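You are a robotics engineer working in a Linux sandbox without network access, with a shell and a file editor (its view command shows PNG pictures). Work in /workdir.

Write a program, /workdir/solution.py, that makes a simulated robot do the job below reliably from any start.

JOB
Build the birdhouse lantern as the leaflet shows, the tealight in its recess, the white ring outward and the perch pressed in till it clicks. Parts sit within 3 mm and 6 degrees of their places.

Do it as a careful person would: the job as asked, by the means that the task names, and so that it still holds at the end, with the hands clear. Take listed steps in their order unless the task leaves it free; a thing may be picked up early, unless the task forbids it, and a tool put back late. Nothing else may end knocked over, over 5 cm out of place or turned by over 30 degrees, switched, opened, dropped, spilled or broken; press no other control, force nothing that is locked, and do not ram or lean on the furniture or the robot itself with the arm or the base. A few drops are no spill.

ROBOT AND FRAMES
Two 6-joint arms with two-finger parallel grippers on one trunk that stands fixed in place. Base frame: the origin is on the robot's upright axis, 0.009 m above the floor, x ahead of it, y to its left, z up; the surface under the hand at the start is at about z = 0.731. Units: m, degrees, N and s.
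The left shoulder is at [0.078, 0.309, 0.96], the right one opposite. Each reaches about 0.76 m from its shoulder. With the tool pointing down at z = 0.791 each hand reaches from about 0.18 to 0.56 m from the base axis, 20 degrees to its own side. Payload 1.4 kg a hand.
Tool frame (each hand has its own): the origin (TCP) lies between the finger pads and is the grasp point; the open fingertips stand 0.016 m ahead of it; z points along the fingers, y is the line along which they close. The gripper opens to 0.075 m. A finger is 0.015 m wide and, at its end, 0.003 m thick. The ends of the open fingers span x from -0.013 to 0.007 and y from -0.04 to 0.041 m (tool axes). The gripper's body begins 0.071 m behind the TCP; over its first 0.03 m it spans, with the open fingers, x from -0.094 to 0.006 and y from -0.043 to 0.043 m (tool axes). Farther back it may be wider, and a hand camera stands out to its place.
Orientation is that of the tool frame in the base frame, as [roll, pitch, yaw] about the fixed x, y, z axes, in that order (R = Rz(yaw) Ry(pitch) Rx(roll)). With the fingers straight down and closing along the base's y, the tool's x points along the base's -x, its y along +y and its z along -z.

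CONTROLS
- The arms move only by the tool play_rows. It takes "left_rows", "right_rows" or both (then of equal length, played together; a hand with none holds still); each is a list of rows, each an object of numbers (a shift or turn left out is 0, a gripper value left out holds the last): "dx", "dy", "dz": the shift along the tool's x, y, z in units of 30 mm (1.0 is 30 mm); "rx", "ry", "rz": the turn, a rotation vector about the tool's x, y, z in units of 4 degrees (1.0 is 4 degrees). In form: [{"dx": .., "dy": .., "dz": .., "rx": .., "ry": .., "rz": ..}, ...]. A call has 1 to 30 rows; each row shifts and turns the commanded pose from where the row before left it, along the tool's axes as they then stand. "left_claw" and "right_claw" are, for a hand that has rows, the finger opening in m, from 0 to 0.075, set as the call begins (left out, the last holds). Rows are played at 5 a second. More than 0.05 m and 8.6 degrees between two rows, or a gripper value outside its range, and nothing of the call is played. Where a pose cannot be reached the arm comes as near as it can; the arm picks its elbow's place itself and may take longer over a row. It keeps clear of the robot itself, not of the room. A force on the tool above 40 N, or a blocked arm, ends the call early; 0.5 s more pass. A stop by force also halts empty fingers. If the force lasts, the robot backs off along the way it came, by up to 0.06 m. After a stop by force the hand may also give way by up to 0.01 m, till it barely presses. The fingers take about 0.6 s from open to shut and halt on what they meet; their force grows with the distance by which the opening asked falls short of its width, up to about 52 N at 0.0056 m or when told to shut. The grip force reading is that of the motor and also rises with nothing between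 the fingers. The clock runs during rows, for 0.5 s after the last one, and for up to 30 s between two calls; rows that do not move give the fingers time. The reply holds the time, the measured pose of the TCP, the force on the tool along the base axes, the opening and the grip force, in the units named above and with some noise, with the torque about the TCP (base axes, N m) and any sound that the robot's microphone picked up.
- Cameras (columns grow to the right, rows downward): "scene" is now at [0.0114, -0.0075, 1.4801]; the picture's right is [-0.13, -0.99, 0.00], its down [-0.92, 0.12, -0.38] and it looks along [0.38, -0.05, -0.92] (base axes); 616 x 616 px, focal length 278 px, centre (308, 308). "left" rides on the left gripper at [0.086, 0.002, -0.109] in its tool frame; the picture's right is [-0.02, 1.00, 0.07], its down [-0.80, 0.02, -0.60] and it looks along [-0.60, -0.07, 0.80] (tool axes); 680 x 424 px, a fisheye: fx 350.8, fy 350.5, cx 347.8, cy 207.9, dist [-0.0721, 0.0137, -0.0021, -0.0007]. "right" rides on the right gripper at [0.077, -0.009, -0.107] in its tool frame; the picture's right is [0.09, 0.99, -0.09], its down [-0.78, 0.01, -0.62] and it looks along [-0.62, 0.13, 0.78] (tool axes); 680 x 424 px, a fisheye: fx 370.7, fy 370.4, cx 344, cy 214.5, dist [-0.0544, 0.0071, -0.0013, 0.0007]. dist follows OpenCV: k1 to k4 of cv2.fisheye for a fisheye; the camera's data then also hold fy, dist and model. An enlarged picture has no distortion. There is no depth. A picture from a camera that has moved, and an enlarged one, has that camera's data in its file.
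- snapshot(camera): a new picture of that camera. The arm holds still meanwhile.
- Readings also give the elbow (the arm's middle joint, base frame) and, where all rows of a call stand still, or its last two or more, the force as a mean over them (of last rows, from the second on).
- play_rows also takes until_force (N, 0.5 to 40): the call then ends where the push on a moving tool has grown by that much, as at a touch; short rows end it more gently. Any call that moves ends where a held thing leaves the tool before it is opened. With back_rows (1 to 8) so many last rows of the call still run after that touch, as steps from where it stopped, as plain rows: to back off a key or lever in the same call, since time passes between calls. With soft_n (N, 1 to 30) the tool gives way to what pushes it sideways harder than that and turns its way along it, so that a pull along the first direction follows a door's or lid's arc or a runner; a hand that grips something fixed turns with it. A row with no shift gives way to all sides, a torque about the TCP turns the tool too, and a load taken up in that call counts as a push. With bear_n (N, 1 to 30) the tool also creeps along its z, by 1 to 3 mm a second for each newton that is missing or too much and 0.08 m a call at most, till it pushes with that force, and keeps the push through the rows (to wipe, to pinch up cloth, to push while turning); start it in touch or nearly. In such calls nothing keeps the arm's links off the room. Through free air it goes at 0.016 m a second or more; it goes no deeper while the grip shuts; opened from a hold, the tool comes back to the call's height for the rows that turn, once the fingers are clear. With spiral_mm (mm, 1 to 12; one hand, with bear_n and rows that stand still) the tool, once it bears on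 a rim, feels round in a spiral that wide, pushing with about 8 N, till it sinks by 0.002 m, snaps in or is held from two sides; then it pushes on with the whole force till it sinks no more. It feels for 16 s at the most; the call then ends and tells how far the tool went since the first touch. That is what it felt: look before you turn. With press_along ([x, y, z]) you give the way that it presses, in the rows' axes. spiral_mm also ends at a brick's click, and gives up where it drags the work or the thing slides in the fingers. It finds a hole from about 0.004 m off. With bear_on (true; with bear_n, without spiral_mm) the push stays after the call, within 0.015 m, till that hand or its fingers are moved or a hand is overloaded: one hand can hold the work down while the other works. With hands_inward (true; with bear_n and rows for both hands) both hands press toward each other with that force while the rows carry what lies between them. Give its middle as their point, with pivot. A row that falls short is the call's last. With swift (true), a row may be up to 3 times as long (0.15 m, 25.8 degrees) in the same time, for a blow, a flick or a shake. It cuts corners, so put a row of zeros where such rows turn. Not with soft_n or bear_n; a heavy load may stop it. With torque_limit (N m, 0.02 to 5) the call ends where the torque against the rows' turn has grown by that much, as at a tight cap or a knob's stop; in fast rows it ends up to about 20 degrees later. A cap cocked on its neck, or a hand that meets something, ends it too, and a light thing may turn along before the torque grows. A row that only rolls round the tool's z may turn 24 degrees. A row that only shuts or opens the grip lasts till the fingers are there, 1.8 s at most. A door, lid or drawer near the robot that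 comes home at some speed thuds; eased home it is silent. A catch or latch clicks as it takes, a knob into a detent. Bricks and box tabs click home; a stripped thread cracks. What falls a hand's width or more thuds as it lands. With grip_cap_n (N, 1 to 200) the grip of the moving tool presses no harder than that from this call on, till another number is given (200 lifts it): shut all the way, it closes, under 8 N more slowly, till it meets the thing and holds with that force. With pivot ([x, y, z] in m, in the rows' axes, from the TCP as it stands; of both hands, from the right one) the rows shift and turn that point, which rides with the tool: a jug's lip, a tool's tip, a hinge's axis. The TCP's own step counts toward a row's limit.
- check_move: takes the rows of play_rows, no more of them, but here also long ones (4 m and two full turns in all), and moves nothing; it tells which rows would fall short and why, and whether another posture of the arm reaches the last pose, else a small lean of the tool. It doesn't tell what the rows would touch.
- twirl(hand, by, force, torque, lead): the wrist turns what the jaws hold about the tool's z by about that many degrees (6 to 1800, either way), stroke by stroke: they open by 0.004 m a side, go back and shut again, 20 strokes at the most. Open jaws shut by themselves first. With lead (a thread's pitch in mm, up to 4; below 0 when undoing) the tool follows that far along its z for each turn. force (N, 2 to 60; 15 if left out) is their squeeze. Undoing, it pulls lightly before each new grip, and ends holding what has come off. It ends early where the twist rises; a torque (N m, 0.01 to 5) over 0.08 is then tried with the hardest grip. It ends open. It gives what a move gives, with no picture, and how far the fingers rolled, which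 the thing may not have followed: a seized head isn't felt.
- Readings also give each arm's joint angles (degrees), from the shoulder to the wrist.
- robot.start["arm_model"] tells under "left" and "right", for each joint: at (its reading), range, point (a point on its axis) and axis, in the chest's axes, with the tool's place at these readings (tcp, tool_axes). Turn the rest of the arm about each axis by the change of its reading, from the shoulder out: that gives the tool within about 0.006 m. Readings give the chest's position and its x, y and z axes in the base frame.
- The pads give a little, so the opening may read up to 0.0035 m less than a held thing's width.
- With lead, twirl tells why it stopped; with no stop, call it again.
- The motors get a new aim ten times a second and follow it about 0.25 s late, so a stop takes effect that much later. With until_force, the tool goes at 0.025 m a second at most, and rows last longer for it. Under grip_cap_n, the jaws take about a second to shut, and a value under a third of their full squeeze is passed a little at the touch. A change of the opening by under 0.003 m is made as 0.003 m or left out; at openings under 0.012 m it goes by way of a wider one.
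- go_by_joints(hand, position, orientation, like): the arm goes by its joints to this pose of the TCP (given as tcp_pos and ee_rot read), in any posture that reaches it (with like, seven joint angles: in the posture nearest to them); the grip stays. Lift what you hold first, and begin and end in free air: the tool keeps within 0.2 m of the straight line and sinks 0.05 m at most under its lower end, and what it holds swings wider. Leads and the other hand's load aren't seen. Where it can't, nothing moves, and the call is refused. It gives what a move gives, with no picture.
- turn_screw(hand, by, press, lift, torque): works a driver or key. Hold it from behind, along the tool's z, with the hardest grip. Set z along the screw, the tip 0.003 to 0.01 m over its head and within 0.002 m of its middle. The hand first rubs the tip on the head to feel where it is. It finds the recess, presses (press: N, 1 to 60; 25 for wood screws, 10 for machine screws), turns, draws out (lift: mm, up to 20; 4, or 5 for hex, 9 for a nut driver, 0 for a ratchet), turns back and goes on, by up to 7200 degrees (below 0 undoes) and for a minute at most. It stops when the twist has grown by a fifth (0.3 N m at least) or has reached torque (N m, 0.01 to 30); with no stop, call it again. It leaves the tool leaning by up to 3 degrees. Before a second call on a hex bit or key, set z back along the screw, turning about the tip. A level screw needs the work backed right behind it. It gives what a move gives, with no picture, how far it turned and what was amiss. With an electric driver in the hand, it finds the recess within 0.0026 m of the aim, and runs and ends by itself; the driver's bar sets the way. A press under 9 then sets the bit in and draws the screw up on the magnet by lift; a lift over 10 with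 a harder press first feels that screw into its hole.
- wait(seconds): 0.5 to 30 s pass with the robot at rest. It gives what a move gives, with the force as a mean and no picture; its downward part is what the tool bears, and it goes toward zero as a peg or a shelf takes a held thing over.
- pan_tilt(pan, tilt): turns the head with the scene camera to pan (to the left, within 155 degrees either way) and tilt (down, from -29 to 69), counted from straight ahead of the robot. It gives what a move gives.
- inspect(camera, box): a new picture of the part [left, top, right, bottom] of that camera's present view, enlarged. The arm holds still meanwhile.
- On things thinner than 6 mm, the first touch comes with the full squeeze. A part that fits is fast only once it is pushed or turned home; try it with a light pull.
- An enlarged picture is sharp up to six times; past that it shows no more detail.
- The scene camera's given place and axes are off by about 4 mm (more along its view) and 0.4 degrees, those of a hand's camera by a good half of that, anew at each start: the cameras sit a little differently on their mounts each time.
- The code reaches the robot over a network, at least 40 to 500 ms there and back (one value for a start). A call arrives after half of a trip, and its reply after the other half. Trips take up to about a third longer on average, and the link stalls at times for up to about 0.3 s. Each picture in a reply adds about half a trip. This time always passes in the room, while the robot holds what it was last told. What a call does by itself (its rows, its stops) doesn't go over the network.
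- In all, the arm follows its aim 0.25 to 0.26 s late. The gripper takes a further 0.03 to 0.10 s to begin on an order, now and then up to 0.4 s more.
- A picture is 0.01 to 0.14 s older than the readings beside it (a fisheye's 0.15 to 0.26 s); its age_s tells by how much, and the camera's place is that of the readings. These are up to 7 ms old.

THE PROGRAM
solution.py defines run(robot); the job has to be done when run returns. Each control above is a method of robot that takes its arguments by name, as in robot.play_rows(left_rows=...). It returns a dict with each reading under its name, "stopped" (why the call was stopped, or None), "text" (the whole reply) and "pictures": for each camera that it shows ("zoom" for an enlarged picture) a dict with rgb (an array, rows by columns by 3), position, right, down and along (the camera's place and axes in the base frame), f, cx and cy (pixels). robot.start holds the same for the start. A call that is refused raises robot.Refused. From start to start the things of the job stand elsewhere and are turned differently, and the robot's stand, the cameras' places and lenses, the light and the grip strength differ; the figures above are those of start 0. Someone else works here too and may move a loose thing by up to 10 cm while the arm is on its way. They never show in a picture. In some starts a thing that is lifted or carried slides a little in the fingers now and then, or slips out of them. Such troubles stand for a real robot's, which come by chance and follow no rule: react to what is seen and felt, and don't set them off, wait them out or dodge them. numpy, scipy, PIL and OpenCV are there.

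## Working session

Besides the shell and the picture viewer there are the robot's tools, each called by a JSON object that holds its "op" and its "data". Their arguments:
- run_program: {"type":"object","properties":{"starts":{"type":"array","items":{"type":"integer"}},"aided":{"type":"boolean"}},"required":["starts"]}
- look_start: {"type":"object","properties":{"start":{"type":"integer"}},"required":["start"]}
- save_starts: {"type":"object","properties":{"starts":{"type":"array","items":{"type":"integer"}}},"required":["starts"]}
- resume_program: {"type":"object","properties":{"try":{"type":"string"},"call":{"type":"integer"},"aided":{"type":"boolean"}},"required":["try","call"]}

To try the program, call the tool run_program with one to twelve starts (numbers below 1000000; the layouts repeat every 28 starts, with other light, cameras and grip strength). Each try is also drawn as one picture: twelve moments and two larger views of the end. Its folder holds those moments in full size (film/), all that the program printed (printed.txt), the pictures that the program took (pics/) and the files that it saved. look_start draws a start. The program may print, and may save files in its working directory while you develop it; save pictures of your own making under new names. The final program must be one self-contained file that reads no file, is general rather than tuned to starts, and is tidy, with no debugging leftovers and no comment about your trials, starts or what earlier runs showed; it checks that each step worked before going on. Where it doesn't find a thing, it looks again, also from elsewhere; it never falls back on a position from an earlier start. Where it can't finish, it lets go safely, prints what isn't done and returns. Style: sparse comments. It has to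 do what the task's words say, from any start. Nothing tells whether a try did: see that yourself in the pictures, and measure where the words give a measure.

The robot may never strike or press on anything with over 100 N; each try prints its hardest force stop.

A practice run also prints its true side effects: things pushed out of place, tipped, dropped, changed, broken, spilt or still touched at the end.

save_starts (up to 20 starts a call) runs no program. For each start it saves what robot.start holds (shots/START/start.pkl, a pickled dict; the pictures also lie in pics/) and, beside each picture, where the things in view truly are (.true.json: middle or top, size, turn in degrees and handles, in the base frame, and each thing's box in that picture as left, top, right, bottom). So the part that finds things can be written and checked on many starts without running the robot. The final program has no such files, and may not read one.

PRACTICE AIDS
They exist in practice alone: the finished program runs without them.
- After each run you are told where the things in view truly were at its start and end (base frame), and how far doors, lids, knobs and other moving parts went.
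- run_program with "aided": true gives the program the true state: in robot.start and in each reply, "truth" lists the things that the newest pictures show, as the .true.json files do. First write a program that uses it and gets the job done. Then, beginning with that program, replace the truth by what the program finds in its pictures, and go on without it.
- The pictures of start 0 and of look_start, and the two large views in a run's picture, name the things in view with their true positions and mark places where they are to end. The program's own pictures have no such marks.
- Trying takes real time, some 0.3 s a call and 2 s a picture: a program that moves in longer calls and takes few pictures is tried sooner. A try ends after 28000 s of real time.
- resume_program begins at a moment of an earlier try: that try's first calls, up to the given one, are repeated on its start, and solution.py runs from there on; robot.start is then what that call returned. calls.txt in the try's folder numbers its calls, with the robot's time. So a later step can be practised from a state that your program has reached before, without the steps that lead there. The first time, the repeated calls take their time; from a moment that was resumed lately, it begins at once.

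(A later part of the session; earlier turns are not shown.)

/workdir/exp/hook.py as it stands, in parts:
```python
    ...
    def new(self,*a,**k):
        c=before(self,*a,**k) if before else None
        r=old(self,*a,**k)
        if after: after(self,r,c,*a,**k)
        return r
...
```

View /workdir/runs/059_start75/film.png

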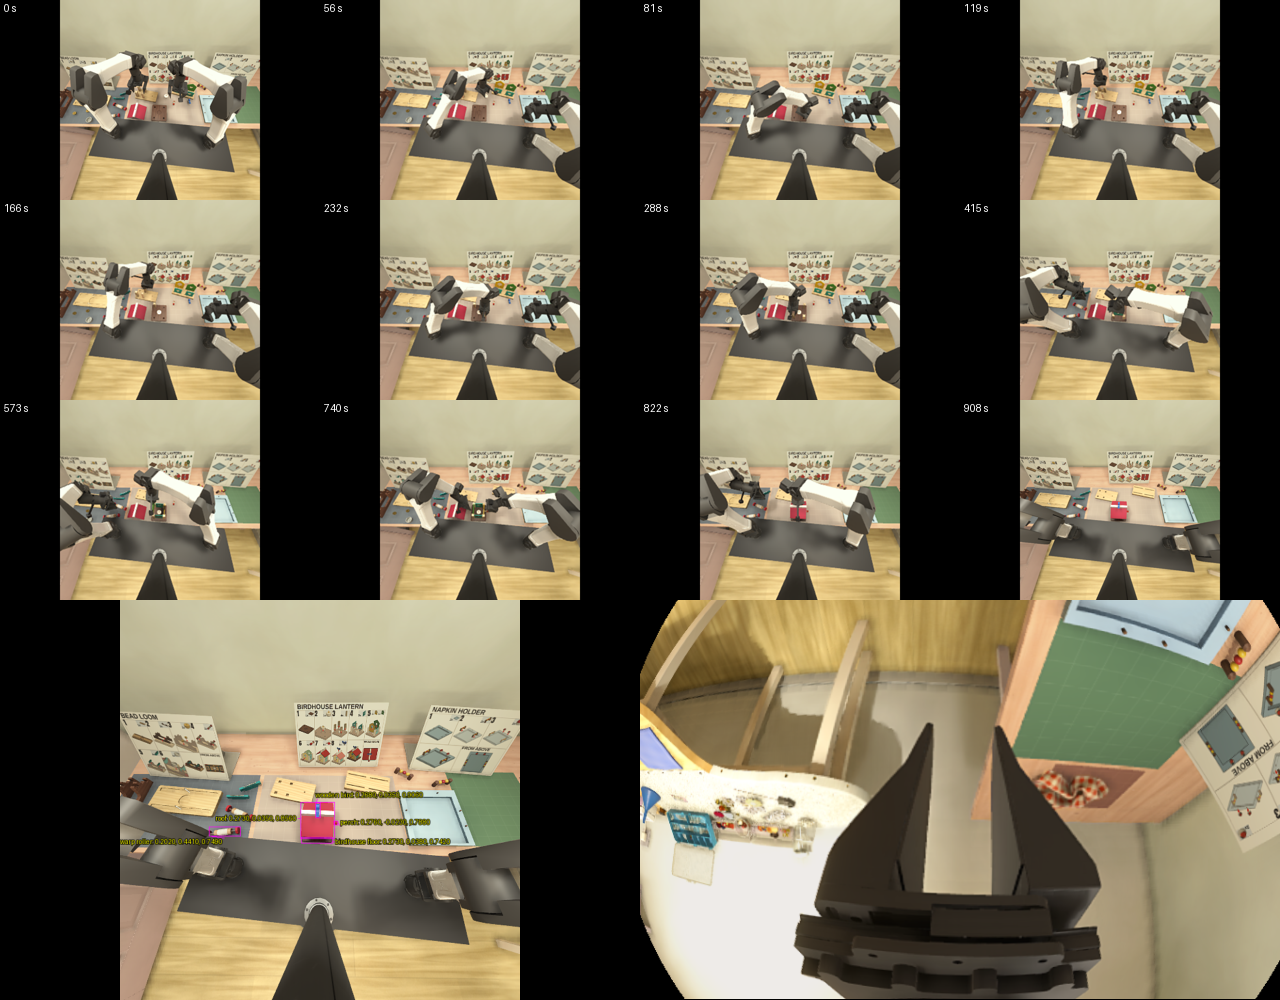

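```bash
cd /workdir && for s in 75 78; do echo == $s; awk '/^PLAN.* roof /{p=1} p' runs/059_start$s/log.txt | cut -c1-230; done
```

```text
== 75
PLAN c538 t1101 cpu126 roof 0.8 left [[0.0, 0.0, 68.0]] pitch -10 -10 skew 0/0 slide 0.002 [0. 0.] 
 L97 c543 sl roo96 l[0.1 -1.1 -2.2 | -0.0 -0.2 -0.6] roo[-1.0 -1.0 -0.0 | -0.0 -0.0 0.0]
 L98 c545 l roo95
  grip c549 15.1 mm 56.2 N
 L99 c551 l roo*93 roo*[0.9 1.0 -0.1 | 0.1 -0.1 0.0]
 L100 c555 slr flo97 gab75 ent95 low93 low32 pos97 pos67 pos85 pos96 per92 roo*96 l[-1.1 0.4 -2.1 | 0.6 -0.2 -0.3] r[0.4 3.9 3.3 | 1.4 -0.2 -0.7] roo*[0.0 -0.8 -0.1 | 0.0 0.1 0.0]
   miss [-1.4, -1.9, 20.2] [-2.1, -1.9, 20.3] [0.1, 0.1, 0.4] [-2, 3, -2]
 L101 c559 slr flo95 gab51 ent91 low36 low28 pos92 pos73 pos91 pos98 per94 tea5 roo*95 roo*[0.1 0.2 -0.1 | 0.0 -0.1 0.0]
   miss [-0.4, -0.2, 5.9] [0.1, -0.2, 6.1] [0.1, -0.1, -0.3] [0, -1, 1]
 L102 c568 lr flo95 gab39 ent92 low33 low32 pos94 pos86 pos84 pos96 per89 roo*94 roo*[-0.3 0.1 0.1 | -0.1 0.0 -0.0]
   miss [0.5, 0.4, -5.8] [0.2, 0.4, -5.3] [0.2, -0.1, 0.2] [0, 0, -1]
 L103 c571 lr flo95 gab33 ent96 low29 pos94 pos83 pos96 per85 roo*94 roo*[0.2 -0.4 -0.4 | 0.0 -0.0 0.0]
   miss [0.8, -0.4, -11.0] [0.3, -0.4, -10.9] [-0.1, 0.2, 0.3] [-1, 0, -1]
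 L104 c575 lr flo95 gab82 ent93 pos93 pos97 roo96 per87 roo[0.0 0.1 0.2 | 0.4 -0.1 -0.3]
PLAN c575 t1154 cpu131 bird 0.1 right [[3.0, 0.0, 29.0]] pitch 20 20 skew 0/0 slide 0.001 [0. 0.] 
 L105 c580 sr bir92 r[2.0 -1.0 0.8 | -0.3 -0.4 -0.2] bir[-1.0 0.1 0.1 | -0.0 -0.0 0.3]
 L106 c582 r bir77
  grip c585 12.2 mm 56.3 N
 L107 c587 r bir*71 bir*[0.8 0.6 -0.6 | -0.6 0.8 -0.1]
 L108 c591 slr flo93 gab65 ent69 low3 pos79 pos94 pos85 roo94 per92 bir*87 l[0.0 -3.6 2.4 | -0.6 -0.1 -0.1] r[1.5 -2.0 -3.1 | -0.9 -0.4 0.1] bir*[-0.5 -0.3 0.4 | -0.2 -0.0 0.1]
   miss [4.1, -1.2, 17.9] [0.2, -0.4, 0.2] [-2, -3, -2]
 L109 c597 slr flo93 gab65 ent76 low0 pos80 pos95 pos90 pos3 roo94 per89 bir*85 r[1.2 -1.1 -0.0 | -0.2 -0.1 -0.4] bir*[-0.4 0.5 0.2 | -0.1 -0.1 0.0]
   miss [1.2, 0.1, 5.3] [-0.1, -0.3, -0.3] [-2, -3, -1]
  !c604 stopped in row 5 (right hand): the force on the tool changed by as much as was asked; the commanded pose now lies on the row's line, as far along as the tool got
 L110 c608 lr flo97 gab69 ent71 low10 pos94 pos91 pos0 roo89 per65 bir*87 bir*[0.7 -0.2 -0.0 | 0.2 0.1 -0.1]
   miss [-1.8, -0.4, 1.1] [0.1, 0.2, 0.3] [-1, -2, 2]
 L111 c614 slr flo96 gab67 ent64 low10 pos80 pos94 pos92 pos2 roo92 per91 bir*90 bir*[-0.3 0.2 -0.4 | -0.0 -0.1 0.0]
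   miss [-1.2, 0.7, 5.4] [0.1, 0.4, 0.2] [0, 0, 0]
  !c621 stopped in row 7 (right hand): the force on the tool changed by as much as was asked; the commanded pose now lies on the row's line, as far along as the tool got
 L112 c625 lr flo95 gab68 ent69 low14 pos94 pos89 pos0 roo89 per57 bir*86 bir*[0.1 -0.5 -0.0 | 0.2 -0.1 -0.1]
   miss [2.1, -0.3, 1.1] [0.1, -0.1, -0.2] [2, 3, 5]
 L113 c632 slr flo96 gab68 ent80 low4 pos81 pos96 pos91 pos1 roo92 per85 bir*85 bir*[-0.1 0.4 0.3 | -0.1 0.1 0.2]
   miss [0.1, -1.3, 3.8] [-0.2, 0.1, -0.2] [2, 2, 1]
 L114 c641 lr flo94 gab66 ent74 low1 pos94 pos92 pos1 roo89 per57 bir*90 bir*[-0.0 -0.0 -0.4 | -0.4 -0.0 -0.0]
   miss [-0.7, 0.3, -6.3] [0.4, 0.0, 0.2] [2, 2, 1]
 L115 c644 lr flo94 gab68 ent71 low28 pos94 pos91 pos0 roo90 per64 bir*89 bir*[0.1 0.4 0.3 | -0.3 -0.1 0.0]
   miss [-0.4, 1.0, -8.8] [0.3, -0.1, 0.1] [-1, -4, -1]
 L116 c649 lr flo95 gab67 ent73 low26 pos96 pos92 pos1 roo89 per62 bir*85 r[-1.3 2.3 -0.3 | 0.5 0.5 0.6] bir*[0.3 -0.2 0.1 | 0.1 0.0 -0.1]
   miss [-0.9, 0.2, -9.8] [0.2, 0.1, -0.2] [0, 0, -1]
 L117 c654 lr flo93 gab62 ent76 low1 pos96 pos94 pos2 roo89 per68 bir*89 r[-1.3 3.2 0.2 | 0.7 0.5 0.8] bir*[-0.2 -0.1 -0.0 | 0.0 -0.3 0.0]
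   miss [-0.6, -0.2, -8.6] [0.1, -0.4, -0.2] [2, 3, 1]
 L118 c659 lr flo94 gab61 ent67 low23 pos97 pos95 pos1 roo90 per71 bir*88 r[-1.3 3.9 0.8 | 0.9 0.5 1.0] bir*[0.1 -0.0 -0.2 | 0.3 0.0 -0.1]
   miss [-0.6, -0.4, -8.0] [-0.0, -0.6, -0.3] [-2, -2, -1]
 L119 c664 lr flo95 gab66 ent69 low26 pos97 pos95 pos0 roo89 per75 bir*88 r[-1.3 4.6 0.4 | 1.1 0.5 1.1] bir*[-0.2 -0.1 0.4 | 0.2 -0.2 0.0]
   miss [-0.4, -0.6, -9.1] [-0.3, -0.6, -0.4] [0, -2, -2]
 L120 c668 lr flo96 gab69 ent82 pos98 pos96 roo83 bir95 per81 roo[0.1 -1.7 -0.3 | -0.0 0.1 0.1] bir[-0.8 0.3 0.1 | 0.9 1.0 0.1]
UNDONE []
END calls 679 scale 0.986 level 0.7292
== 78
PLAN c763 t1687 cpu297 roof 0.2 left [[0.0, 0.0, 64.0]] pitch 20 20 skew 0/0 slide 0.002 [0. 0.] 
 L124 c768 sl roo93 l[0.3 -2.2 -0.6 | -0.0 -0.4 -0.1] roo[-2.9 -1.6 0.2 | -0.0 0.0 0.1]
 L125 c770 l roo93
  grip c774 14.2 mm 55.1 N
 L126 c776 l roo*92 roo*[-0.2 -0.0 -1.1 | -0.0 -0.2 0.0]
 L127 c780 slr flo87 gab56 ent97 low35 low85 pos91 pos79 pos88 pos98 per95 tea53 roo*93 l[-2.3 0.1 -2.8 | 0.9 0.0 0.4] r[0.7 1.3 2.1 | 0.1 -0.8 0.0] flo[-1.9 0.5 -0.2 | 0.0 0.0 -0.2] roo*[-0.6 -0.3 0.3 | 0.0 -0.2 -0.0]
   miss [-1.2, -0.3, 18.3] [-2.5, -0.4, 19.7] [1.0, -0.1, 0.9] [-5, 5, -3]
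 L128 c785 slr flo79 gab68 ent88 low32 low82 pos89 pos92 pos88 pos91 per95 tea36 roo*93 roo*[0.3 -0.1 0.0 | 0.1 0.1 -0.1]
   miss [-0.9, -0.5, 3.0] [-0.5, -0.5, 3.0] [0.0, 0.1, -0.2] [3, -3, 0]
 L129 c794 lr flo81 gab74 ent91 low23 low62 pos90 pos92 pos91 pos93 per93 tea49 roo*93 roo*[-0.4 0.2 0.3 | 0.0 -0.1 -0.0]
   miss [0.1, 0.9, -4.8] [-0.0, 0.9, -5.0] [-0.1, 0.2, -0.1] [-2, 3, -2]
 L130 c797 lr flo83 gab72 ent93 low70 pos89 pos85 pos93 pos96 per95 tea46 roo*92 roo*[0.4 0.1 -0.1 | 0.0 0.0 -0.0]
   miss [1.0, 0.2, -10.4] [0.9, 0.2, -10.5] [0.0, 0.3, -0.0] [1, -1, 0]
 L131 c801 lr flo81 gab66 ent92 low71 pos90 pos79 pos93 pos94 roo94 per94 tea45 roo[0.6 0.5 -0.3 | 0.2 0.0 0.4]
PLAN c801 t1740 cpu301 bird 0.1 right [[3.0, 0.0, 27.0]] pitch 30 30 skew 0/0 slide 0.001 [0. 0.] 
 L132 c806 sr bir77 r[2.4 -2.1 1.1 | -0.5 -0.6 -0.6] bir[-1.3 0.6 0.0 | -0.0 0.0 -0.4]
 L133 c808 r bir65
  grip c810 11.2 mm 55.2 N
 L134 c812 r bir*48 bir*[0.1 -0.1 -1.2 | 0.2 0.7 0.1]
 L135 c816 slr flo91 gab75 ent3 low5 low41 pos92 pos92 pos90 pos41 roo93 per88 bir*68 l[0.7 -2.8 1.4 | -0.3 -0.2 0.0] r[0.6 -1.6 -3.7 | -0.6 0.3 0.3] bir*[-0.4 0.1 0.2 | -0.4 -1.8 -0.4]
   miss [-2.2, -5.0, 17.1] [-0.1, -1.2, 0.9] [-4, -4, -2]
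 L136 c822 slr flo90 gab77 ent1 low1 low36 pos89 pos90 pos90 pos44 roo92 per87 bir*70 bir*[-0.0 0.4 0.2 | -0.3 -0.0 0.0]
   miss [1.0, 0.9, 5.1] [0.3, -0.0, -0.2] [2, 1, 2]
 L137 c831 lr flo75 gab77 ent1 low1 low37 pos88 pos91 pos94 pos38 roo92 per38 bir*63 flo[0.5 -1.7 0.0 | 0.0 0.0 0.1] bir*[0.3 0.1 -1.0 | -0.4 1.2 0.0]
   miss [-0.8, 0.5, -6.5] [0.4, 1.2, 0.1] [2, 2, 1]
 L138 c834 lr flo74 gab74 ent1 low59 low39 pos86 pos91 pos93 pos29 roo93 per41 bir*58 bir*[0.4 -0.3 0.1 | -0.1 0.3 0.2]
   miss [-0.5, 0.3, -9.3] [0.4, 1.0, 0.1] [3, 3, 3]
 L139 c839 lr flo76 gab73 ent1 low2 low33 pos91 pos89 pos94 pos33 roo92 per42 bir*62 bir*[-0.2 0.2 0.4 | -0.0 -0.0 -0.1]
   miss [-0.4, 0.3, -7.5] [0.4, 0.8, 0.3] [0, 0, 1]
 L140 c844 lr flo76 gab76 ent1 low3 low39 pos91 pos91 pos93 pos38 roo92 per41 bir*62 bir*[0.2 -0.1 -0.1 | 0.0 -0.1 0.1]
   miss [-0.5, 0.1, -7.7] [0.3, 0.8, 0.4] [-2, -1, -2]
 L141 c847 lr flo73 gab75 ent1 low12 low38 pos90 pos90 pos90 pos32 roo92 per41 bir*59 bir*[-0.3 0.2 0.0 | 0.2 -0.1 -0.1]
   miss [-0.9, -0.1, -8.1] [0.1, 0.7, 0.3] [2, 4, 1]
 L142 c852 lr flo76 gab77 ent1 low59 low44 pos91 pos91 pos91 pos31 roo92 per35 tea2 bir*61 bir*[-0.0 -0.3 -0.4 | -0.0 -0.1 -0.1]
   miss [-1.2, -0.1, -7.9] [-0.0, 0.6, 0.2] [3, 5, 1]
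 L143 c856 lr flo77 gab75 ent1 low1 low33 pos91 pos90 pos86 pos26 roo93 bir78 per60 tea2 bir[-1.3 0.9 0.3 | 1.5 1.2 0.1]
UNDONE []
END calls 867 scale 0.922 level 0.7386
```

```bash
cd /workdir && python3 -c "
from PIL import Image
ims=[Image.open(f'runs/059_start{s}/film.png').crop((120,740,520,880)).resize((1200,420),Image.LANCZOS) for s in (60,61,63,69,78,81)]
o=Image.new('RGB',(2400,1260))
for i,m in enumerate(ims): o.paste(m,((i%2)*1200,(i//2)*420))
o.resize((2000,1050),Image.LANCZOS).save('tmp/ends.png')"
```

```text
(no output)
```

View /workdir/tmp/ends.png

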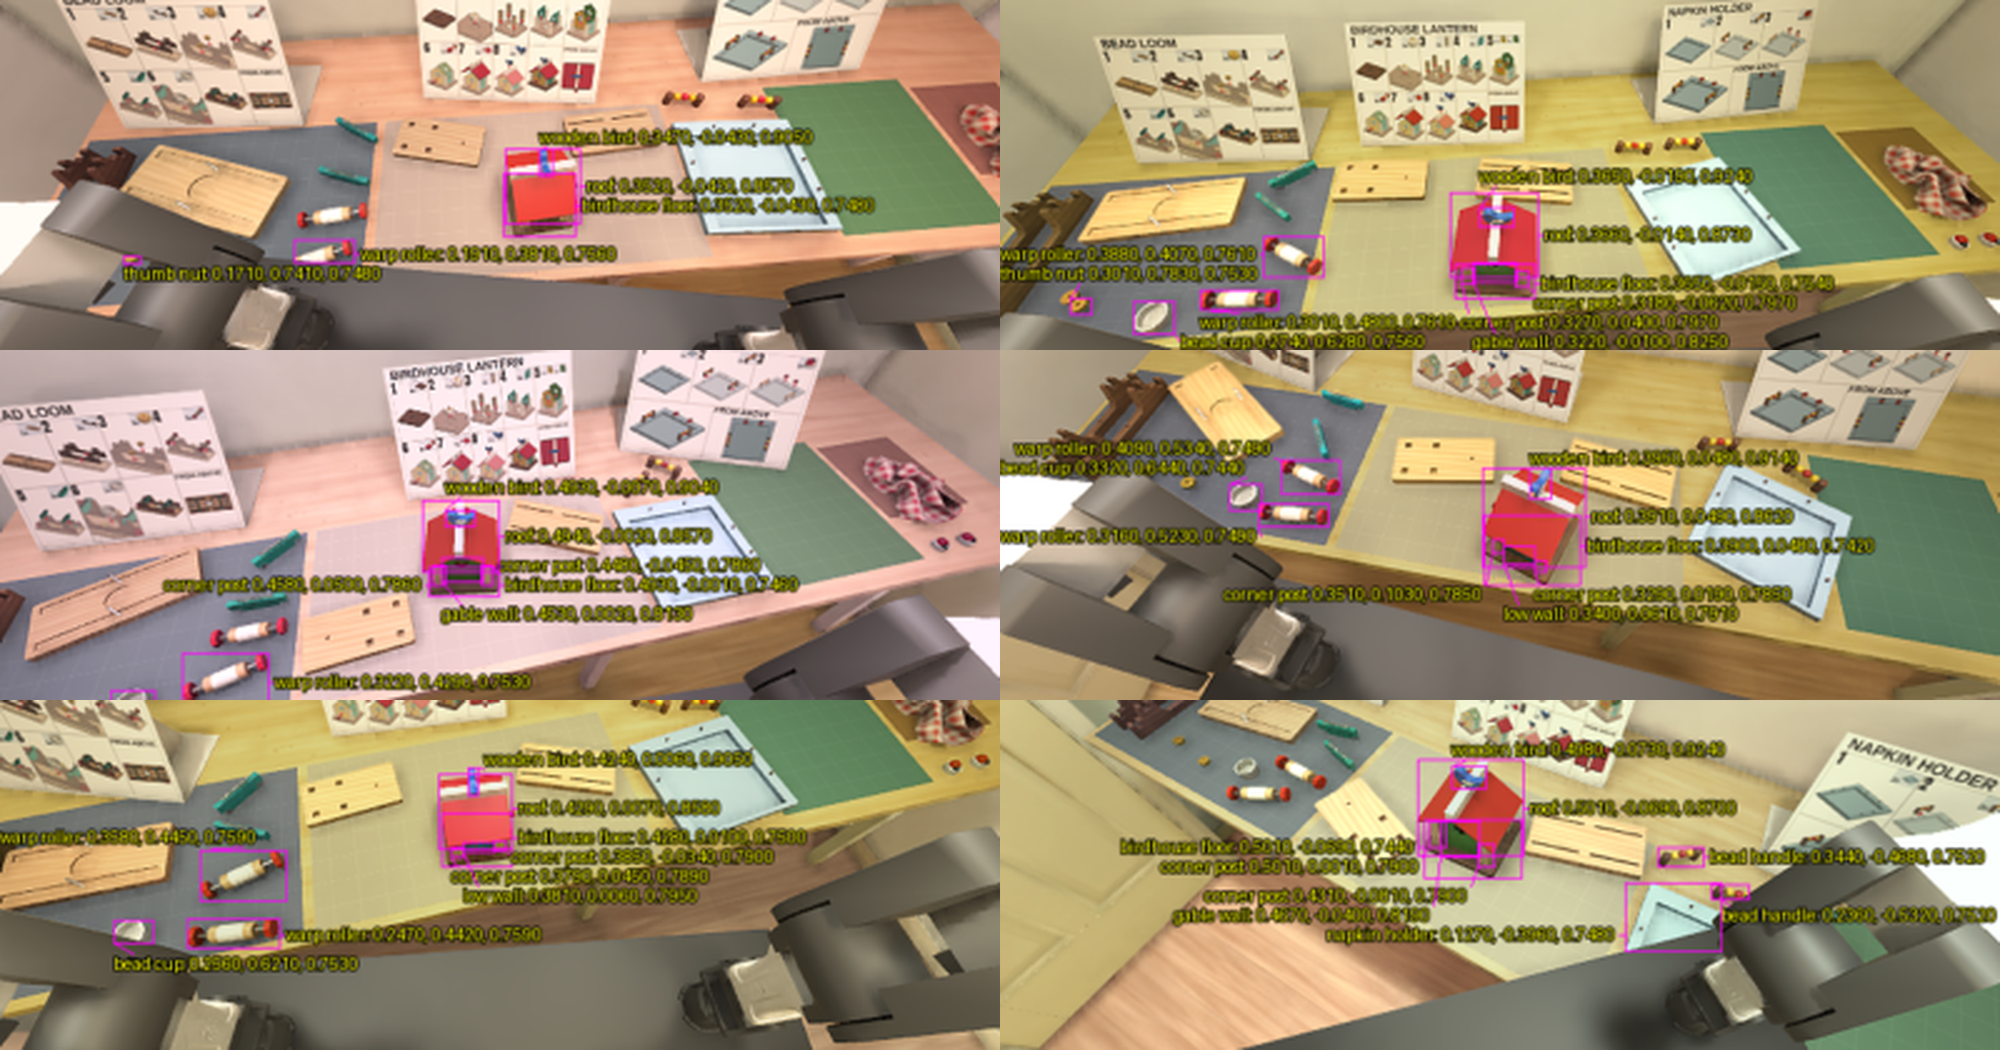

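```bash
cd /workdir && cat src/d_fit.py; cat tools/dev.py | head -60
```

```text
# ---------------------------------------------------------------- fitting shapes to pictures

# hue, its range (degrees), and the least and most saturation
COLOURS = {"red": (2, 16, 0.52, 1), "yellow": (44, 14, 0.62, 1), "green": (94, 28, 0.4, 1), "teal": (158, 32, 0.3, 1),
           "blue": (220, 18, 0.34, 1), "brown": (24, 16, 0.28, 0.66), "white": (0, 180, 0, 0.48)}


def paint_map(rgb, colour):
    hue, reach, pale, full = COLOURS[colour]
    h, s, v = np.moveaxis(cv2.cvtColor(rgb.astype(np.float32) / 255, cv2.COLOR_RGB2HSV), -1, 0)
    if colour == "white":
        return np.clip((full - s) / 0.42, 0, 1) * np.clip((v - 0.35) / 0.55, 0, 1)
    misses = [(abs(wrap(h - hue, 360)) - reach) / 10, (pale - s) / 0.12, (s - full) / 0.12, (0.15 - v) / 0.1]
    return np.clip(1 - functools.reduce(np.maximum, misses), 0, 1)


def sample(image, uv):
    flat = uv.reshape(len(uv), -1, 2).astype(np.float32)
    values = cv2.remap(image, flat, None, cv2.INTER_LINEAR, borderMode=cv2.BORDER_REPLICATE)
    return values.reshape(uv.shape[:-1] + image.shape[2:])


class Track:
    """The edges of one part that one picture should show."""

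    def __init__(self, view, part, blockers=(), most=None):
        self.view, self.part = view, part
        edges = part.shape.edges
        sight = unit(part.local(view.origin) - edges[:, 0])
        along, a, b = np.einsum("ni,nki->kn", sight, unit(edges[:, 1:]))
        sharp = (edges[:, 2] * edges[:, 3]).sum(1) < 0.8
        k = np.flatnonzero(np.where(sharp, np.maximum(a, b) > 0.05, a * b < 0) & (abs(along) < 0.98))
        k = k[view.sees(part.place(edges[k, 0]), 2)]
        if most and len(k):
            run = np.cumsum(norm(edges[k, 1]))
            k = k[np.unique(np.searchsorted(run, np.arange(most) * 0.618 % 1 * run[-1]))]
        for other in blockers:
            k = k[~other.hides(part.place(edges[k, 0]), view.origin)]
        self.edges, self.outline, self.colours = edges[k], (a * b < 0)[k], part.shape.colours[k]
        self.density = view.density(part.middle)
        self.support, self.extent = 0.0, (2 * norm(edges[k, 1]) * np.sqrt(1 - along[k] ** 2)).sum()

    def image_edges(self):
        """Pixels of the edge pieces, their half lengths, and normals that point off the part."""
        middle, half, a, b = self.edges.transpose(1, 0, 2)
        uv, end, outside = self.view.project(self.part.place([middle, middle + half, middle + 1e-4 * (a + b)]))
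        normal = unit(end - uv)[:, ::-1] * (1, -1)
        return uv, end - uv, normal * np.where((normal * (outside - uv)).sum(1) < 0, -1, 1)[:, None]

    def search(self, spread):
        """Looks across each edge piece for changes of colour, about spread (m) to either side."""
        self.spread = max(spread * self.density, 0.8)
        self.uv, half, self.normal = self.image_edges()
        step = max(0.5, self.spread / 6)
        count = int(3 * self.spread / step) + 4
        steps = np.arange(-count, count + 1) * step
        probes = (self.uv[:, None, None] + steps[:, None, None] * self.normal[:, None, None]
                  + np.linspace(-0.7, 0.7, 5)[:, None] * half[:, None, None])
        profile = sample(self.view.colours, probes).mean(2)
        slope = norm(profile[:, 2:] - profile[:, :-2])
        before, here, after = slope[:, :-2], slope[:, 1:-1], slope[:, 2:]
        peak = (here >= before) & (here > after)
        self.offsets = steps[2:-2] + step / 2 * (after - before) / np.maximum(2 * here - before - after, 1e-6) * peak
        self.strength = peak * here ** 2 / (here ** 2 + 2.5 ** 2) * np.sqrt(np.minimum(here, 30) / 30)
        self.length = np.minimum(norm(half) / self.density / 0.0025, 1)

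    def misses(self):
        """How far each piece is from its likeliest edge, and the weight of that."""
        moved = self.view.project(self.part.place(self.edges[:, 0])) - self.uv
        misses = self.offsets - (moved * self.normal).sum(1)[:, None]
        odds = self.strength * np.exp(-0.5 * (misses / self.spread) ** 2)
        self.hits = np.minimum(odds.max(1) / 0.3, 1)
        self.support = np.average(self.hits, weights=self.length)
        share = odds.max(1) / (odds.sum(1) + 0.08)
        weights = share * self.length / (self.spread ** 2 + (4e-4 * self.density) ** 2)
        return misses[np.arange(len(misses)), odds.argmax(1)], weights

    def flow(self, body):
        """How the pieces move in the picture for a step of the body."""
        sign = (body in self.part.chain) - (body in self.view.chain)
        if not sign:
            return np.zeros((len(self.edges), 2, 6))
        points = self.part.place(self.edges[:, 0])
        moved = self.view.project(points + 1e-5 * np.eye(3)[:, None]) - self.view.project(points)
        pull = sign * moved.transpose(1, 2, 0) / 1e-5
        return np.concatenate([pull, np.cross((points - body.origin)[:, None], pull)], -1)

    def rates(self, body):
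        return np.einsum("ni,nij->nj", self.normal, self.flow(body))

    def paint(self):
        """The share of the outline that has the part's own colour just inside it."""
        uv, _, normal = self.image_edges()
        inside = uv - normal * max(1.5, 0.0012 * self.density)
        shares = [np.maximum(paint_map(sample(self.view.rgb, inside[None, k]), colour)[0], 0.75 * (colour == "white"))
                  for colour in COLOURS if (k := self.outline & (self.colours == colour)).any()]
        return np.concatenate(shares).mean() if shares else 1.0


def fit(tracks, doubts, spreads, homes=None):
    """Moves the bodies in doubts till the tracks lie on their pictures' edges; gives their new covariance.

    A key of doubts is a body, or a tuple of bodies that share a covariance. homes holds the seats that the doubts
    are centred on, where these aren't the present ones.
    """
    bodies = [body for key in doubts for body in (key if isinstance(key, tuple) else [key])]
    homes = [Body((homes or {}).get(b, b.seat), b.parent) for b in bodies]
    H = prior = np.linalg.inv(block_diag(*doubts.values()))
    tracks = [t for t in tracks if len(t.edges)]
    for spread in spreads if tracks else ():
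        for track in tracks:
            track.search(spread / 1000)
        J = np.vstack([np.hstack([t.rates(b) for b in bodies]) for t in tracks])
        for _ in range(4):
            miss, weights = np.hstack([t.misses() for t in tracks])
            away = gap(np.array([home.T for home in homes]), np.array([b.T for b in bodies])).ravel()
            H = prior + J.T @ (J * weights[:, None])
            for body, step in zip(bodies, np.linalg.solve(H, J.T @ (weights * miss) - prior @ away).reshape(-1, 6)):
                body.put(nudged(body.T, step))
    return np.linalg.inv(H)


def harmonics(double):
    return [part for wave in (double, double ** 2) for part in (wave.real, wave.imag)]


def edge_field(view):
    """The picture's edge directions, as complex numbers with twice their angle, and how clear they are."""
    double = sum((cv2.Sobel(plane, -1, 1, 0, scale=1 / 8) + 1j * cv2.Sobel(plane, -1, 0, 1, scale=1 / 8)) ** 2
                 for plane in cv2.split(view.colours))
    power = abs(double)
    return double / (power + 1e-6), power / (power + 3.0 ** 2) * (np.minimum(power, 400) / 400) ** 0.15


class Chart:
    """A picture's edge directions and paints, prepared for sliding outlines over them."""

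    def __init__(self, view):
        directions, clarity = edge_field(view)
        layers = itertools.chain((wave * clarity for wave in harmonics(directions)), (paint_map(view.rgb, c) for c in COLOURS))
        self.layers = np.array([np.int8(np.round(127 * cv2.GaussianBlur(layer, (0, 0), 1.2))) for layer in layers])
        self.view, self.padded, self.border, self.spots = view, self.layers, 0, {}

    def slide(self, tracks, reach):
        """How well the tracks agree with the picture at each shift of up to reach pixels."""
        if self.border < 2 * reach:
            self.border = 2 * reach + 8
            self.padded = np.pad(self.layers, ((0, 0), (self.border,) * 2, (self.border,) * 2))
        windows = sliding_window_view(self.padded, (2 * reach + 1,) * 2, (1, 2))
        terms = []
        for track in tracks:
            uv, _, normal = track.image_edges()
            for layer, weights in enumerate(harmonics((normal @ (1, 1j)) ** 2)):
                terms.append(np.c_[np.full(len(uv), layer), uv, weights / 2])
            for layer, colour in enumerate(COLOURS, 4):
                k = track.outline & (track.colours == colour)
                for side, weight in ((-1.5, 0.6), (2.5, -0.3)) if k.any() else ():
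                    terms.append(np.c_[np.full(k.sum(), layer), uv[k] + side * normal[k], np.full(k.sum(), weight)])
        terms = np.concatenate(terms)
        terms = terms[np.all((terms[:, 1:3] > -reach) & (terms[:, 1:3] < self.view.size - 1 + reach), 1)]
        layer, u, v = np.round(terms[:, :3] + np.array([0, 1, 1]) * (self.border - reach)).astype(int).T
        total = np.einsum("n,nij->ij", np.float32(terms[:, 3] / 127), windows[layer, v, u])
        return total / max(sum(len(t.edges) for t in tracks), 30)

    def patches(self, colour, width, count=400):
        """The pixels where the clearest patches of that colour and about that width are."""
        if (colour, width) not in self.spots:
            paint = self.layers[4 + list(COLOURS).index(colour)] / np.float32(127)
            scores = cv2.GaussianBlur(paint, (0, 0), 0.3 * width) - 0.9 * cv2.GaussianBlur(paint, (0, 0), 0.7 * width)
            v, u = np.nonzero((scores >= cv2.dilate(scores, np.ones((7, 7), np.uint8))) & (scores > 0.03))
            self.spots[colour, width] = np.c_[u, v][np.argsort(-scores[v, u])[:count]]
        return self.spots[colour, width]


@functools.lru_cache(5)
def chart_of(view, factor):
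    return Chart(view.shrunk(factor))


def search(view, parts, body, doubt, blockers=(), span=100):
    """Tries the poses of body that its doubt allows, with the parts about span pixels wide; gives the best score."""
    corners = np.concatenate([p.corners for p in parts])
    width = norm(np.ptp(corners, axis=0)) * 0.75 * view.density(corners.mean(0))
    factor = min(2 ** (round(2 * np.log2(span / width)) / 2), 1)
    chart, home = chart_of(view, factor), body.T
    tracks = [t for p in parts if len((t := Track(chart.view, p, blockers, 30 + 60 // len(parts))).edges)]
    if sum(len(t.edges) for t in tracks) < 6:
        return 0.0
    root = np.linalg.cholesky(doubt)
    flow = np.concatenate([t.flow(body) for t in tracks]) @ root
    shift = flow.mean(0)
    gain = shift.T @ np.linalg.inv(shift @ shift.T + 0.3 * np.eye(2))
    _, sizes, modes = np.linalg.svd((flow @ (np.eye(6) - gain @ shift)).reshape(-1, 6), full_matrices=False)
    counts = np.round(1.25 * sizes / np.sqrt(len(flow))).astype(int)
    trials = grid(*(np.arange(-n, n + 1) * 2.5 / (n + 0.5) for n in counts))
    reach = int(3 * np.linalg.norm(shift, 2)) + 2
    offsets = grid(*[np.arange(-reach, reach + 1)] * 2)[:, ::-1] @ gain.T
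    results = []
    for trial in trials[norm(trials) < 2.6] @ modes @ (np.eye(6) - gain @ shift):
        body.put(nudged(home, root @ trial))
        scores = chart.slide(tracks, reach).ravel() - 0.003 * (norm(offsets) ** 2 + trial @ trial)
        results.append((scores.max(), trial + offsets[scores.argmax()]))
    score, step = max(results, key=lambda result: result[0])
    body.put(nudged(home, root @ step))
    return score
import os
os.environ['OPENBLAS_NUM_THREADS']='1'
import sys,glob,pickle,json,os,time
sys.path.insert(0,'/workdir/tools')
from mont import mont
for _f in sorted(glob.glob('/workdir/src/*.py')): exec(compile(open(_f).read(),_f,'exec'))
np.set_printoptions(precision=4,suppress=True,linewidth=200)
def tool_of(r,h):
    return pose(r[h+'_tcp_pos'],Rotation.from_euler('xyz',r[h+'_ee_rot'],degrees=True).as_matrix())
def loadpic(path):
    d=json.load(open(path.replace('.png','.json'))); d['rgb']=cv2.imread(path)[:,:,::-1].copy(); return d
def rectify(view,T,xr,yr,ppm=5,scale=1.0,grid=10):
    "plane z=0 of T; ranges in nominal mm"
    xs=np.arange(xr[0],xr[1],1/ppm); ys=np.arange(yr[1],yr[0],-1/ppm)
    A,B=np.meshgrid(xs,ys); P=np.stack([A,B,0*A],-1)*scale/1000
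    uv=view.project(P@T[:3,:3].T+T[:3,3]).astype('f4')
    im=cv2.remap(view.rgb[:,:,::-1].copy(),uv,None,cv2.INTER_CUBIC); ov=im.copy()
    if grid:
        for x in range(int(np.ceil(xr[0]/grid))*grid,int(xr[1]),grid):
            u=int((x-xr[0])*ppm); cv2.line(ov,(u,0),(u,9999),(255,0,0),1); cv2.putText(ov,str(x),(u+1,12),0,0.4,(255,0,0),1); cv2.putText(im,str(x),(u+1,12),0,0.4,(255,0,0),1)
        for y in range(int(np.ceil(yr[0]/grid))*grid,int(yr[1]),grid):
            v=int((yr[1]-y)*ppm); cv2.line(ov,(0,v),(9999,v),(255,0,0),1); cv2.putText(ov,str(y),(1,v-2),0,0.4,(255,0,0),1); cv2.putText(im,str(y),(1,v-2),0,0.4,(255,0,0),1)
    return cv2.addWeighted(im,0.7,ov,0.3,0)
def overlay(view,parts,blockers=(),zoom=2,crop=False,pad=20,size=None,col=(255,0,255)):
    im=view.rgb[:,:,::-1]; lo=np.zeros(2,int)
    if crop:
        uv=view.project(np.concatenate([p.corners for p in (parts if crop is True else crop)]))
        lo=np.clip(uv.min(0)-pad,0,view.size-8).astype(int); hi=np.maximum(np.clip(uv.max(0)+pad,0,view.size).astype(int),lo+8); im=im[lo[1]:hi[1],lo[0]:hi[0]]
    if size: zoom=size/max(im.shape[:2])
    im=cv2.resize(np.ascontiguousarray(im),None,fx=zoom,fy=zoom,interpolation=cv2.INTER_CUBIC)
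    for p in parts:
        t=Track(view,p,list(parts)+list(blockers))
        if not len(t.edges): continue
        uv,half,n=t.image_edges()
        for a,h in zip(uv,half):
            q=[tuple(int(v) for v in np.round(((a+sg*0.5*h-lo+0.5)*zoom-0.5)*16)) for sg in (1,-1)]
            cv2.line(im,q[0],q[1],col,1,cv2.LINE_AA,4)
    return im
def mm(g): return '[%5.1f %5.1f %5.1f mm %5.2f %5.2f %5.2f d]'%(*(g[:3]*1000),*(g[3:6]/DEG))

def truth_parts(s):
    T=json.load(open(f'/workdir/shots/{s%28}/pics/000_scene.true.json'))['things']
    g=lambda n:[t for t in T if t['name']==n]
    f=g('birdhouse floor')[0]; sc=(f['size'][0]/0.150+f['size'][1]/0.134)/2; z0=f['foot_top_z'][0]
    P={}
    def add(key,shape,c,z,yaw,off=(0,0,0)): P[key]=Part(shape,upright([c[0],c[1],z0+z*sc],yaw*DEG)@pose(np.array(off)*sc),sc)
    add('floor','floor',f['centre'],0,f['yaw'])
    ps=g('corner post'); c=np.array([p['centre'] for p in ps]); d=(c[2]+c[3]-c[0]-c[1])
    add('post rack','post rack',c.mean(0),0,np.arctan2(d[1],d[0])/DEG,(0.05,0,0))
    for i,p in enumerate(ps): add(f'post {i}','post',p['centre'],0.016,p['yaw']+180)
    ws=g('low wall')+g('gable wall')+g('entrance wall')
    add('wall rack','wall rack',np.mean([w['centre'] for w in ws],0),0,ws[-1]['yaw'],(0,0.0015,0))
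    for k,w in zip(('low wall 0','low wall 1','gable wall','entrance wall'),ws): add(k,w['name'],w['centre'],0.005,w['yaw'],(0,0.003*(w['tilt']>92),0))
    t=g('roof')[0]; add('roof','roof',t['centre'],0,t['yaw'])
    t=g('wooden bird')[0]; add('bird','bird',t['centre'],0,t['yaw'],(0.0047,0,0))
    t=g('battery tealight')[0]; add('tealight','tealight',t['centre'],0,0)
    t=g('perch')[0]; add('perch','perch',t['centre'],0.007,t['yaw']+90,(0.0165,0,0))
    return P,sc,z0

def shapefit(make,free,items,iters=(2,1.5,1,.7,.5,.3,.3),minsup=0.4,par=None):
```

```bash
cd /workdir && cat src/e_robot.py; grep -n "def lookout" -A42 src/h_plan.py
```

```text
# ---------------------------------------------------------------- the robot

WIDE_OPEN, FINGERTIP = 0.075, 0.016
HAND_MASS_AT = np.array([-0.03, 0, -0.11])
# sections through a finger: z, how far it reaches along x, its thickness, and a margin (mm)
FINGER_RIBS = [(16, -5, 3, 0.5), (8, -14, 4, 0.5), (0, -22, 6, 1), (-10, -33, 8, 2), (-20, -44, 13, 2.5), (-30, -57, 18, 3),
               (-42, -86, 24, 3), (-58, -92, 26, 3)]
FINGER_BALLS = [(x, side * y, z, margin) for z, end, back, margin in FINGER_RIBS
                for x in np.linspace(end, 6, 2 + (6 - end) // 24) for side in (1, -1) for y in (0.5, back)]
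FINGER_BALLS += [(x, side * y, z, margin) for a, b in zip(FINGER_RIBS, FINGER_RIBS[1:])
                 for z, end, back, margin in np.linspace(a, b, 2 + int(norm(np.subtract(a, b)[:2]) / (4 + 2 * a[3])))[1:-1]
                 for x, y in ((end, 0.5), (6, back)) for side in (1, -1)]
HAND_BALLS = np.array(FINGER_BALLS + [(x, y, -73, 15) for x in (-82, -56, -32, -6) for y in (-32, 0, 32)]
                      + [(-44, 0, z, 31) for z in (-100, -125, -150, -170)] + [(-78, 0, -96, 21), (90, -3, -120, 27)]
                      + [(x, 0, -120, 9) for x in (-5, 12, 29, 46, 63)]) / 1000
FINGERTIPS = HAND_BALLS[:8, :3]


def hand_balls(opening):
    """Middles and radii of balls that cover a hand, in its tool frame."""
    sides = np.sign(HAND_BALLS[:, 1]) * (np.arange(len(HAND_BALLS)) < len(FINGER_BALLS))
    return HAND_BALLS[:, :3] + np.multiply.outer(opening, np.outer(sides, Y / 2)), HAND_BALLS[:, 3]


def hand_parts(opening, tool=None):
    return [Part(kind, pose(Y * side * opening / 2), 1.0, tool) for kind, side in (("finger", 1), ("thumb", -1), ("palm", 0))]


def limb_balls(hand, T):
    """Middles and radii of balls that cover an arm from its shoulder to its wrist."""
    q = joints_of(hand, T)[0]
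    shoulder, elbow, wrist, knuckle = np.moveaxis(arm_points(hand, q), -2, 0)
    across = np.stack([-np.sin(q[..., 0]), np.cos(q[..., 0]), 0 * q[..., 0]], -1)
    motor = np.cross(across, unit(wrist - knuckle))
    crook = elbow + 0.06 * np.cross(unit(wrist - elbow), across)
    middles = [a + (b - a) * t for a, b in ((shoulder, elbow), (crook, wrist)) for t in np.linspace(0, 1, 7)]
    middles += [knuckle + 0.06 * motor, (wrist + knuckle) / 2 + 0.05 * motor]
    return np.stack(middles, -2), np.array([0.048] * 9 + [0.04] * 5 + [0.04, 0.034])


class Errors:
    """A running estimate of how far the tools truly are from their readings.

    Shared by the arms: shift, yaw and scale of the scene camera's world. For each arm: joint offsets, play and
    sag under gravity, and a remainder that holds only near the posture of the last look.
    """

    SHARED = [0.007, 0.007, 0.006, 0.5 * DEG, 0.011]
    OWN = np.r_[np.array([0.5, 0.5, 0.5, 1.3, 1.3, 1.3, 0.35, 0.35, 0.35, 1, 1, 3, 3]) * DEG, np.ones(9)]

    def __init__(self, eye):
        self.eye, self.anchors = eye, {hand: np.zeros(6) for hand in HANDS}
        self.covariance = np.diag(np.r_[self.SHARED, self.OWN, self.OWN] ** 2)
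        self.state = np.zeros(len(self.covariance))
        self.columns = dict(zip(HANDS, np.split(np.arange(5, len(self.state)), 2)))
        for columns in self.columns.values():
            self.state[columns[6:9]] = 0.9 * DEG

    def kinship(self, hand, read):
        return np.exp(-(norm(joints_of(hand, read)[0] - self.anchors[hand]) / 0.7) ** 2)

    def rates(self, hand, read):
        points, axes = joint_axes(hand, read)
        out = read[:3, 3] - self.eye
        joints = joint_moves(hand, read).T
        levers = (np.cross(apply(read, HAND_MASS_AT) - points, -Z) * axes).sum(1)
        loaded = np.tanh(levers[3:] / (0.02, 0.02, 0.008))
        remainder = np.c_[joints * np.r_[0.15, 0.1, 0.1, 0.8 - 0.6 * loaded ** 2] * DEG, np.eye(6, 3) * 5e-4]
        J = np.zeros((6, len(self.state)))
        J[:3, :3], J[:, 3], J[:3, 4] = np.eye(3), np.r_[np.cross(Z, out), Z], out
        J[:, self.columns[hand]] = np.c_[joints, joints[:, 3:] * loaded, (joints * levers)[:, 1:5],
                                         remainder * self.kinship(hand, read)]
        return J

    def offset(self, hand, read):
        return self.rates(hand, read) @ self.state

    def expect(self, arms):
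        """Moves on to a look from the arms' present postures and gives the joint doubt of their poses."""
        for arm in arms:
            kin, local = self.kinship(arm.hand, arm.read), self.columns[arm.hand][13:]
            self.state[local] *= kin
            self.covariance[local] *= kin
            self.covariance[:, local] *= kin
            self.covariance[local, local] += 1 - 0.7 * kin ** 2
            self.anchors[arm.hand] = joints_of(arm.hand, arm.read)[0]
        J = np.vstack([self.rates(arm.hand, arm.read) for arm in arms])
        return J @ self.covariance @ J.T

    def learn(self, arms, before, after):
        """Takes in the poses that a look gave the arms, and how it narrowed their doubt."""
        J = np.vstack([self.rates(arm.hand, arm.read) for arm in arms])
        gain = self.covariance @ J.T @ np.linalg.inv(before)
        self.state += gain @ (np.concatenate([gap(arm.read, arm.T) for arm in arms]) - J @ self.state)
        narrowed = self.covariance - gain @ (before - after) @ gain.T
        self.covariance = (narrowed + narrowed.T) / 2

    def take_scale(self):
        """The factor by which the scene camera's world has to grow; it then counts as done."""
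        factor, self.state[4] = 1 / (1 + self.state[4]), 0
        return factor


class Arm(Body):
    """One arm. Its pose is the true one of its tool, as far as that is known."""

    def __init__(self, hand, robot, errors):
        super().__init__(np.eye(4))
        self.hand, self.robot, self.errors = hand, robot, errors
        self.load, self.other, self.squeezing = None, None, False
        self.note(robot.start)
        self.aim, self.mount = self.read, Body(np.eye(4), self)
        self.lens = self.mounted(robot.start["pictures"][hand])

    def note(self, reply):
        angles = reply[self.hand + "_ee_rot"]
        self.read = pose(reply[self.hand + "_tcp_pos"], Rotation.from_euler("xyz", angles, degrees=True).as_matrix())
        self.opening, self.force = reply[self.hand + "_grip_width"], np.array(reply[self.hand + "_wrist_force"])
        self.reckon()

    def reckon(self):
        self.seat = nudged(self.read, self.errors.offset(self.hand, self.read))

    def at(self, T):
        double = copy.copy(self)
        double.seat = T
        return double

    def setting(self, T):
        """The reading at which the tool truly is at T."""
        read = T
        for _ in range(3):
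            read = nudged(T, -self.errors.offset(self.hand, read))
        return read

    def mounted(self, picture):
        view = View.of(picture)
        view.seat, view.parent = inverse(self.read) @ view.seat, self.mount
        return view

    def backlash(self):
        """How far a touch may move the tool within the play of its wrist, as a covariance."""
        moves = joint_moves(self.hand, self.read)[3:] * DEG
        return moves.T @ moves

    def hides(self, points, eye):
        middles, radii = limb_balls(self.hand, self.T)
        rays = unit(points - eye)
        along = np.clip(rays @ (middles - eye).T, 0.03, norm(points - eye)[:, None])
        hidden = (norm(eye + along[..., None] * rays[:, None] - middles) < radii).any(1)
        for part in hand_parts(self.opening, self):
            hidden[~hidden] = part.hides(points[~hidden], eye + 0.02 * rays[~hidden])
        return hidden

    def distance(self, points):
        middles, radii = limb_balls(self.hand, self.T)
        limbs = (norm(points[..., None, :] - middles) - radii).min(-1)
        return np.min([limbs] + [part.distance(points) for part in hand_parts(self.opening, self)], 0)

    def rows(self, aims):
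        poses = np.array([self.aim, *aims])
        steps = inverse(poses[:-1]) @ poses[1:]
        return [dict(zip(("dx", "dy", "dz", "rx", "ry", "rz"), map(float, row)))
                for row in np.c_[steps[:, :3, 3] / 0.03, turn_vector(steps[:, :3, :3]) / (4 * DEG)]]

    def play(self, *paths, **options):
        """Sends the commanded pose along a path, and that of the other arm along a second. Gives the last reply."""
        arms = (self, self.other)
        for first in range(0, len(paths[0]), 30):
            legs = {arm: path[first:first + 30] for arm, path in zip(arms, paths)}
            reply = self.robot.play_rows(**{arm.hand + "_rows": arm.rows(leg) for arm, leg in legs.items()}, **options)
            cut = reply["stopped"] or "out of reach" in reply["text"]
            for arm in arms:
                arm.note(reply)
                if arm in legs:
                    arm.aim = arm.read if cut else legs[arm][-1]
            for arm in arms:
                if arm.load and (arm.opening < 0.001 or arm is self and "left the tool" in str(reply["stopped"])):
                    kind = arm.load.kind
                    arm.load.lose(fall=1.0)
                    raise Trouble(f"the {kind} slipped out of the fingers")
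            if cut:
                break
        return reply

    def move(self, T, stride=0.02, **options):
        """Takes the tool straight to T."""
        step = gap(self.read, self.setting(T))
        count = int(max(norm(step[:3]) / stride, norm(step[3:]) / (5 * DEG))) + 1
        return self.play(nudged(self.aim, np.r_[1:count + 1, count][:, None] / count * step), **options)

    def steer(self, T, points=((0, 0, 0),), within=0.0008, tries=3):
        """Moves to T and works against the joints' friction till these points of the tool are in place."""
        for _ in range(tries):
            if self.move(T)["stopped"]:
                raise Trouble(f"the {self.hand} hand met something")
            if norm((apply(self.T, points) - apply(T, points)) * (1, 1, 0.5)).max() < within:
                break

    def ease(self, *ways):
        """Rocks the tool a little along each of these directions."""
        self.play([shifted(self.aim, way * reach) for way in ways for reach in (0.002, -0.002, 0.0012, -0.0006, 0)])

    def grip(self, opening, force=200):
        self.squeezing = opening == 0
        return self.play([self.aim] * 2, **{self.hand + "_claw": float(np.clip(opening, 0, WIDE_OPEN))}, grip_cap_n=force)
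526:    def lookout(self, arm, focus, stations):
527-        """A pose out of the other arm's way from which the arm's camera sees the focus."""
528-        side, eye = SIDE[arm.hand], self.site.head.origin
529-        swing, out, up, veer, roll = grid(np.arange(0, 81, 16) * DEG * side, (0.17, 0.24, 0.32), (-0.04, 0.02, 0.09),
530-                                          (-0.5, 0, 0.5), np.arange(0, 360, 30) * DEG).T
531-        points = arm_base(arm.hand) + np.c_[out * np.cos(swing), out * np.sin(swing), up]
532-        z = unit(focus - points)
533-        y = unit(np.cross(Z, z))
534-        R = np.stack([np.cross(y, z), y, z], -1) @ turn(roll[:, None] * Z) @ turn(veer[:, None] * X + 0.35 * Y)
535-        T = np.concatenate([[arm.T], pose(points, R)])
536-        cost = posture_cost(arm.hand, T) + 2 * norm(T[:, :3, 3] - focus) + np.r_[-0.4, abs(veer)]
537-        sight = unit(apply(inverse(T), focus) - arm.lens.seat[:3, 3])
538-        cost += 5 * ((sight[:, 0] < -0.5) | (sight[:, 0] > -0.12) | (sight[:, 2] < 0.75))
539-        T, cost = T[np.isfinite(cost)], cost[np.isfinite(cost)]
540-        lenses = apply(T, arm.lens.seat[:3, 3])
541-        cost += np.any([part.hides(focus + 0 * lenses, lenses) for part in self.site.parts], 0)
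542-        middles, radii = hand_balls(WIDE_OPEN)
543-        few, (limbs, girths) = (radii > 0.005) | (np.arange(len(radii)) % 5 == 0), limb_balls(arm.hand, T)
544-        points, radii = np.concatenate([apply(T, middles[few]), limbs[:, 4:]], 1), np.r_[radii[few], girths[4:]]
545-        others = np.concatenate([apply(stations, middles[few]), limb_balls(arm.other.hand, stations)[0][:, 7:]], 1)
546-        cost += 4 * shortfall((KDTree(others.reshape(-1, 3)).query(points)[0] - radii).min(1), 0.06, 0.16)
547-        cost += 3 * shortfall((self.distance(points, self.site.things) - radii).min(1), 0.02, 0.045)
548-        for ray in unit(np.r_[stations[:, :3, 3], [focus]] - eye):
549-            cost += 0.6 * shortfall((norm(np.cross(points - eye, ray)) - radii).min(1) + 0.05, 0, 0.12)
550-        if not np.isfinite(cost.min()):
551-            raise Trouble(f"no free place for the {arm.hand} hand")
552-        return T[cost.argmin()]
553-
554-
555-@functools.cache
556-def meeting_poses(hand):
557-    """Tool poses at which this hand can offer a part to the other."""
558-    side = SIDE[hand]
559-    options = grid((0.32, 0.4), [0], (0.96, 1.03), np.arange(20, 140, 20) * -side, range(-20, 61, 20), range(0, 360, 30))
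560-    T = pose(options[:, :3], attitudes(*options[:, 3:].T))
561-    return T[(posture_cost(hand, T) < 0.5) & (apply(T, -WRIST_TO_TCP)[:, 1] * side > 0.07)]
562-
563-
564-def joint_path(hand, postures):
565-    """Tool poses along straight lines between the postures, no farther apart than a row may be."""
566-    path = [tool_at(hand, postures[:1])]
567-    for a, b in zip(postures, postures[1:]):
568-        poses = tool_at(hand, np.linspace(a, b, 13))
```

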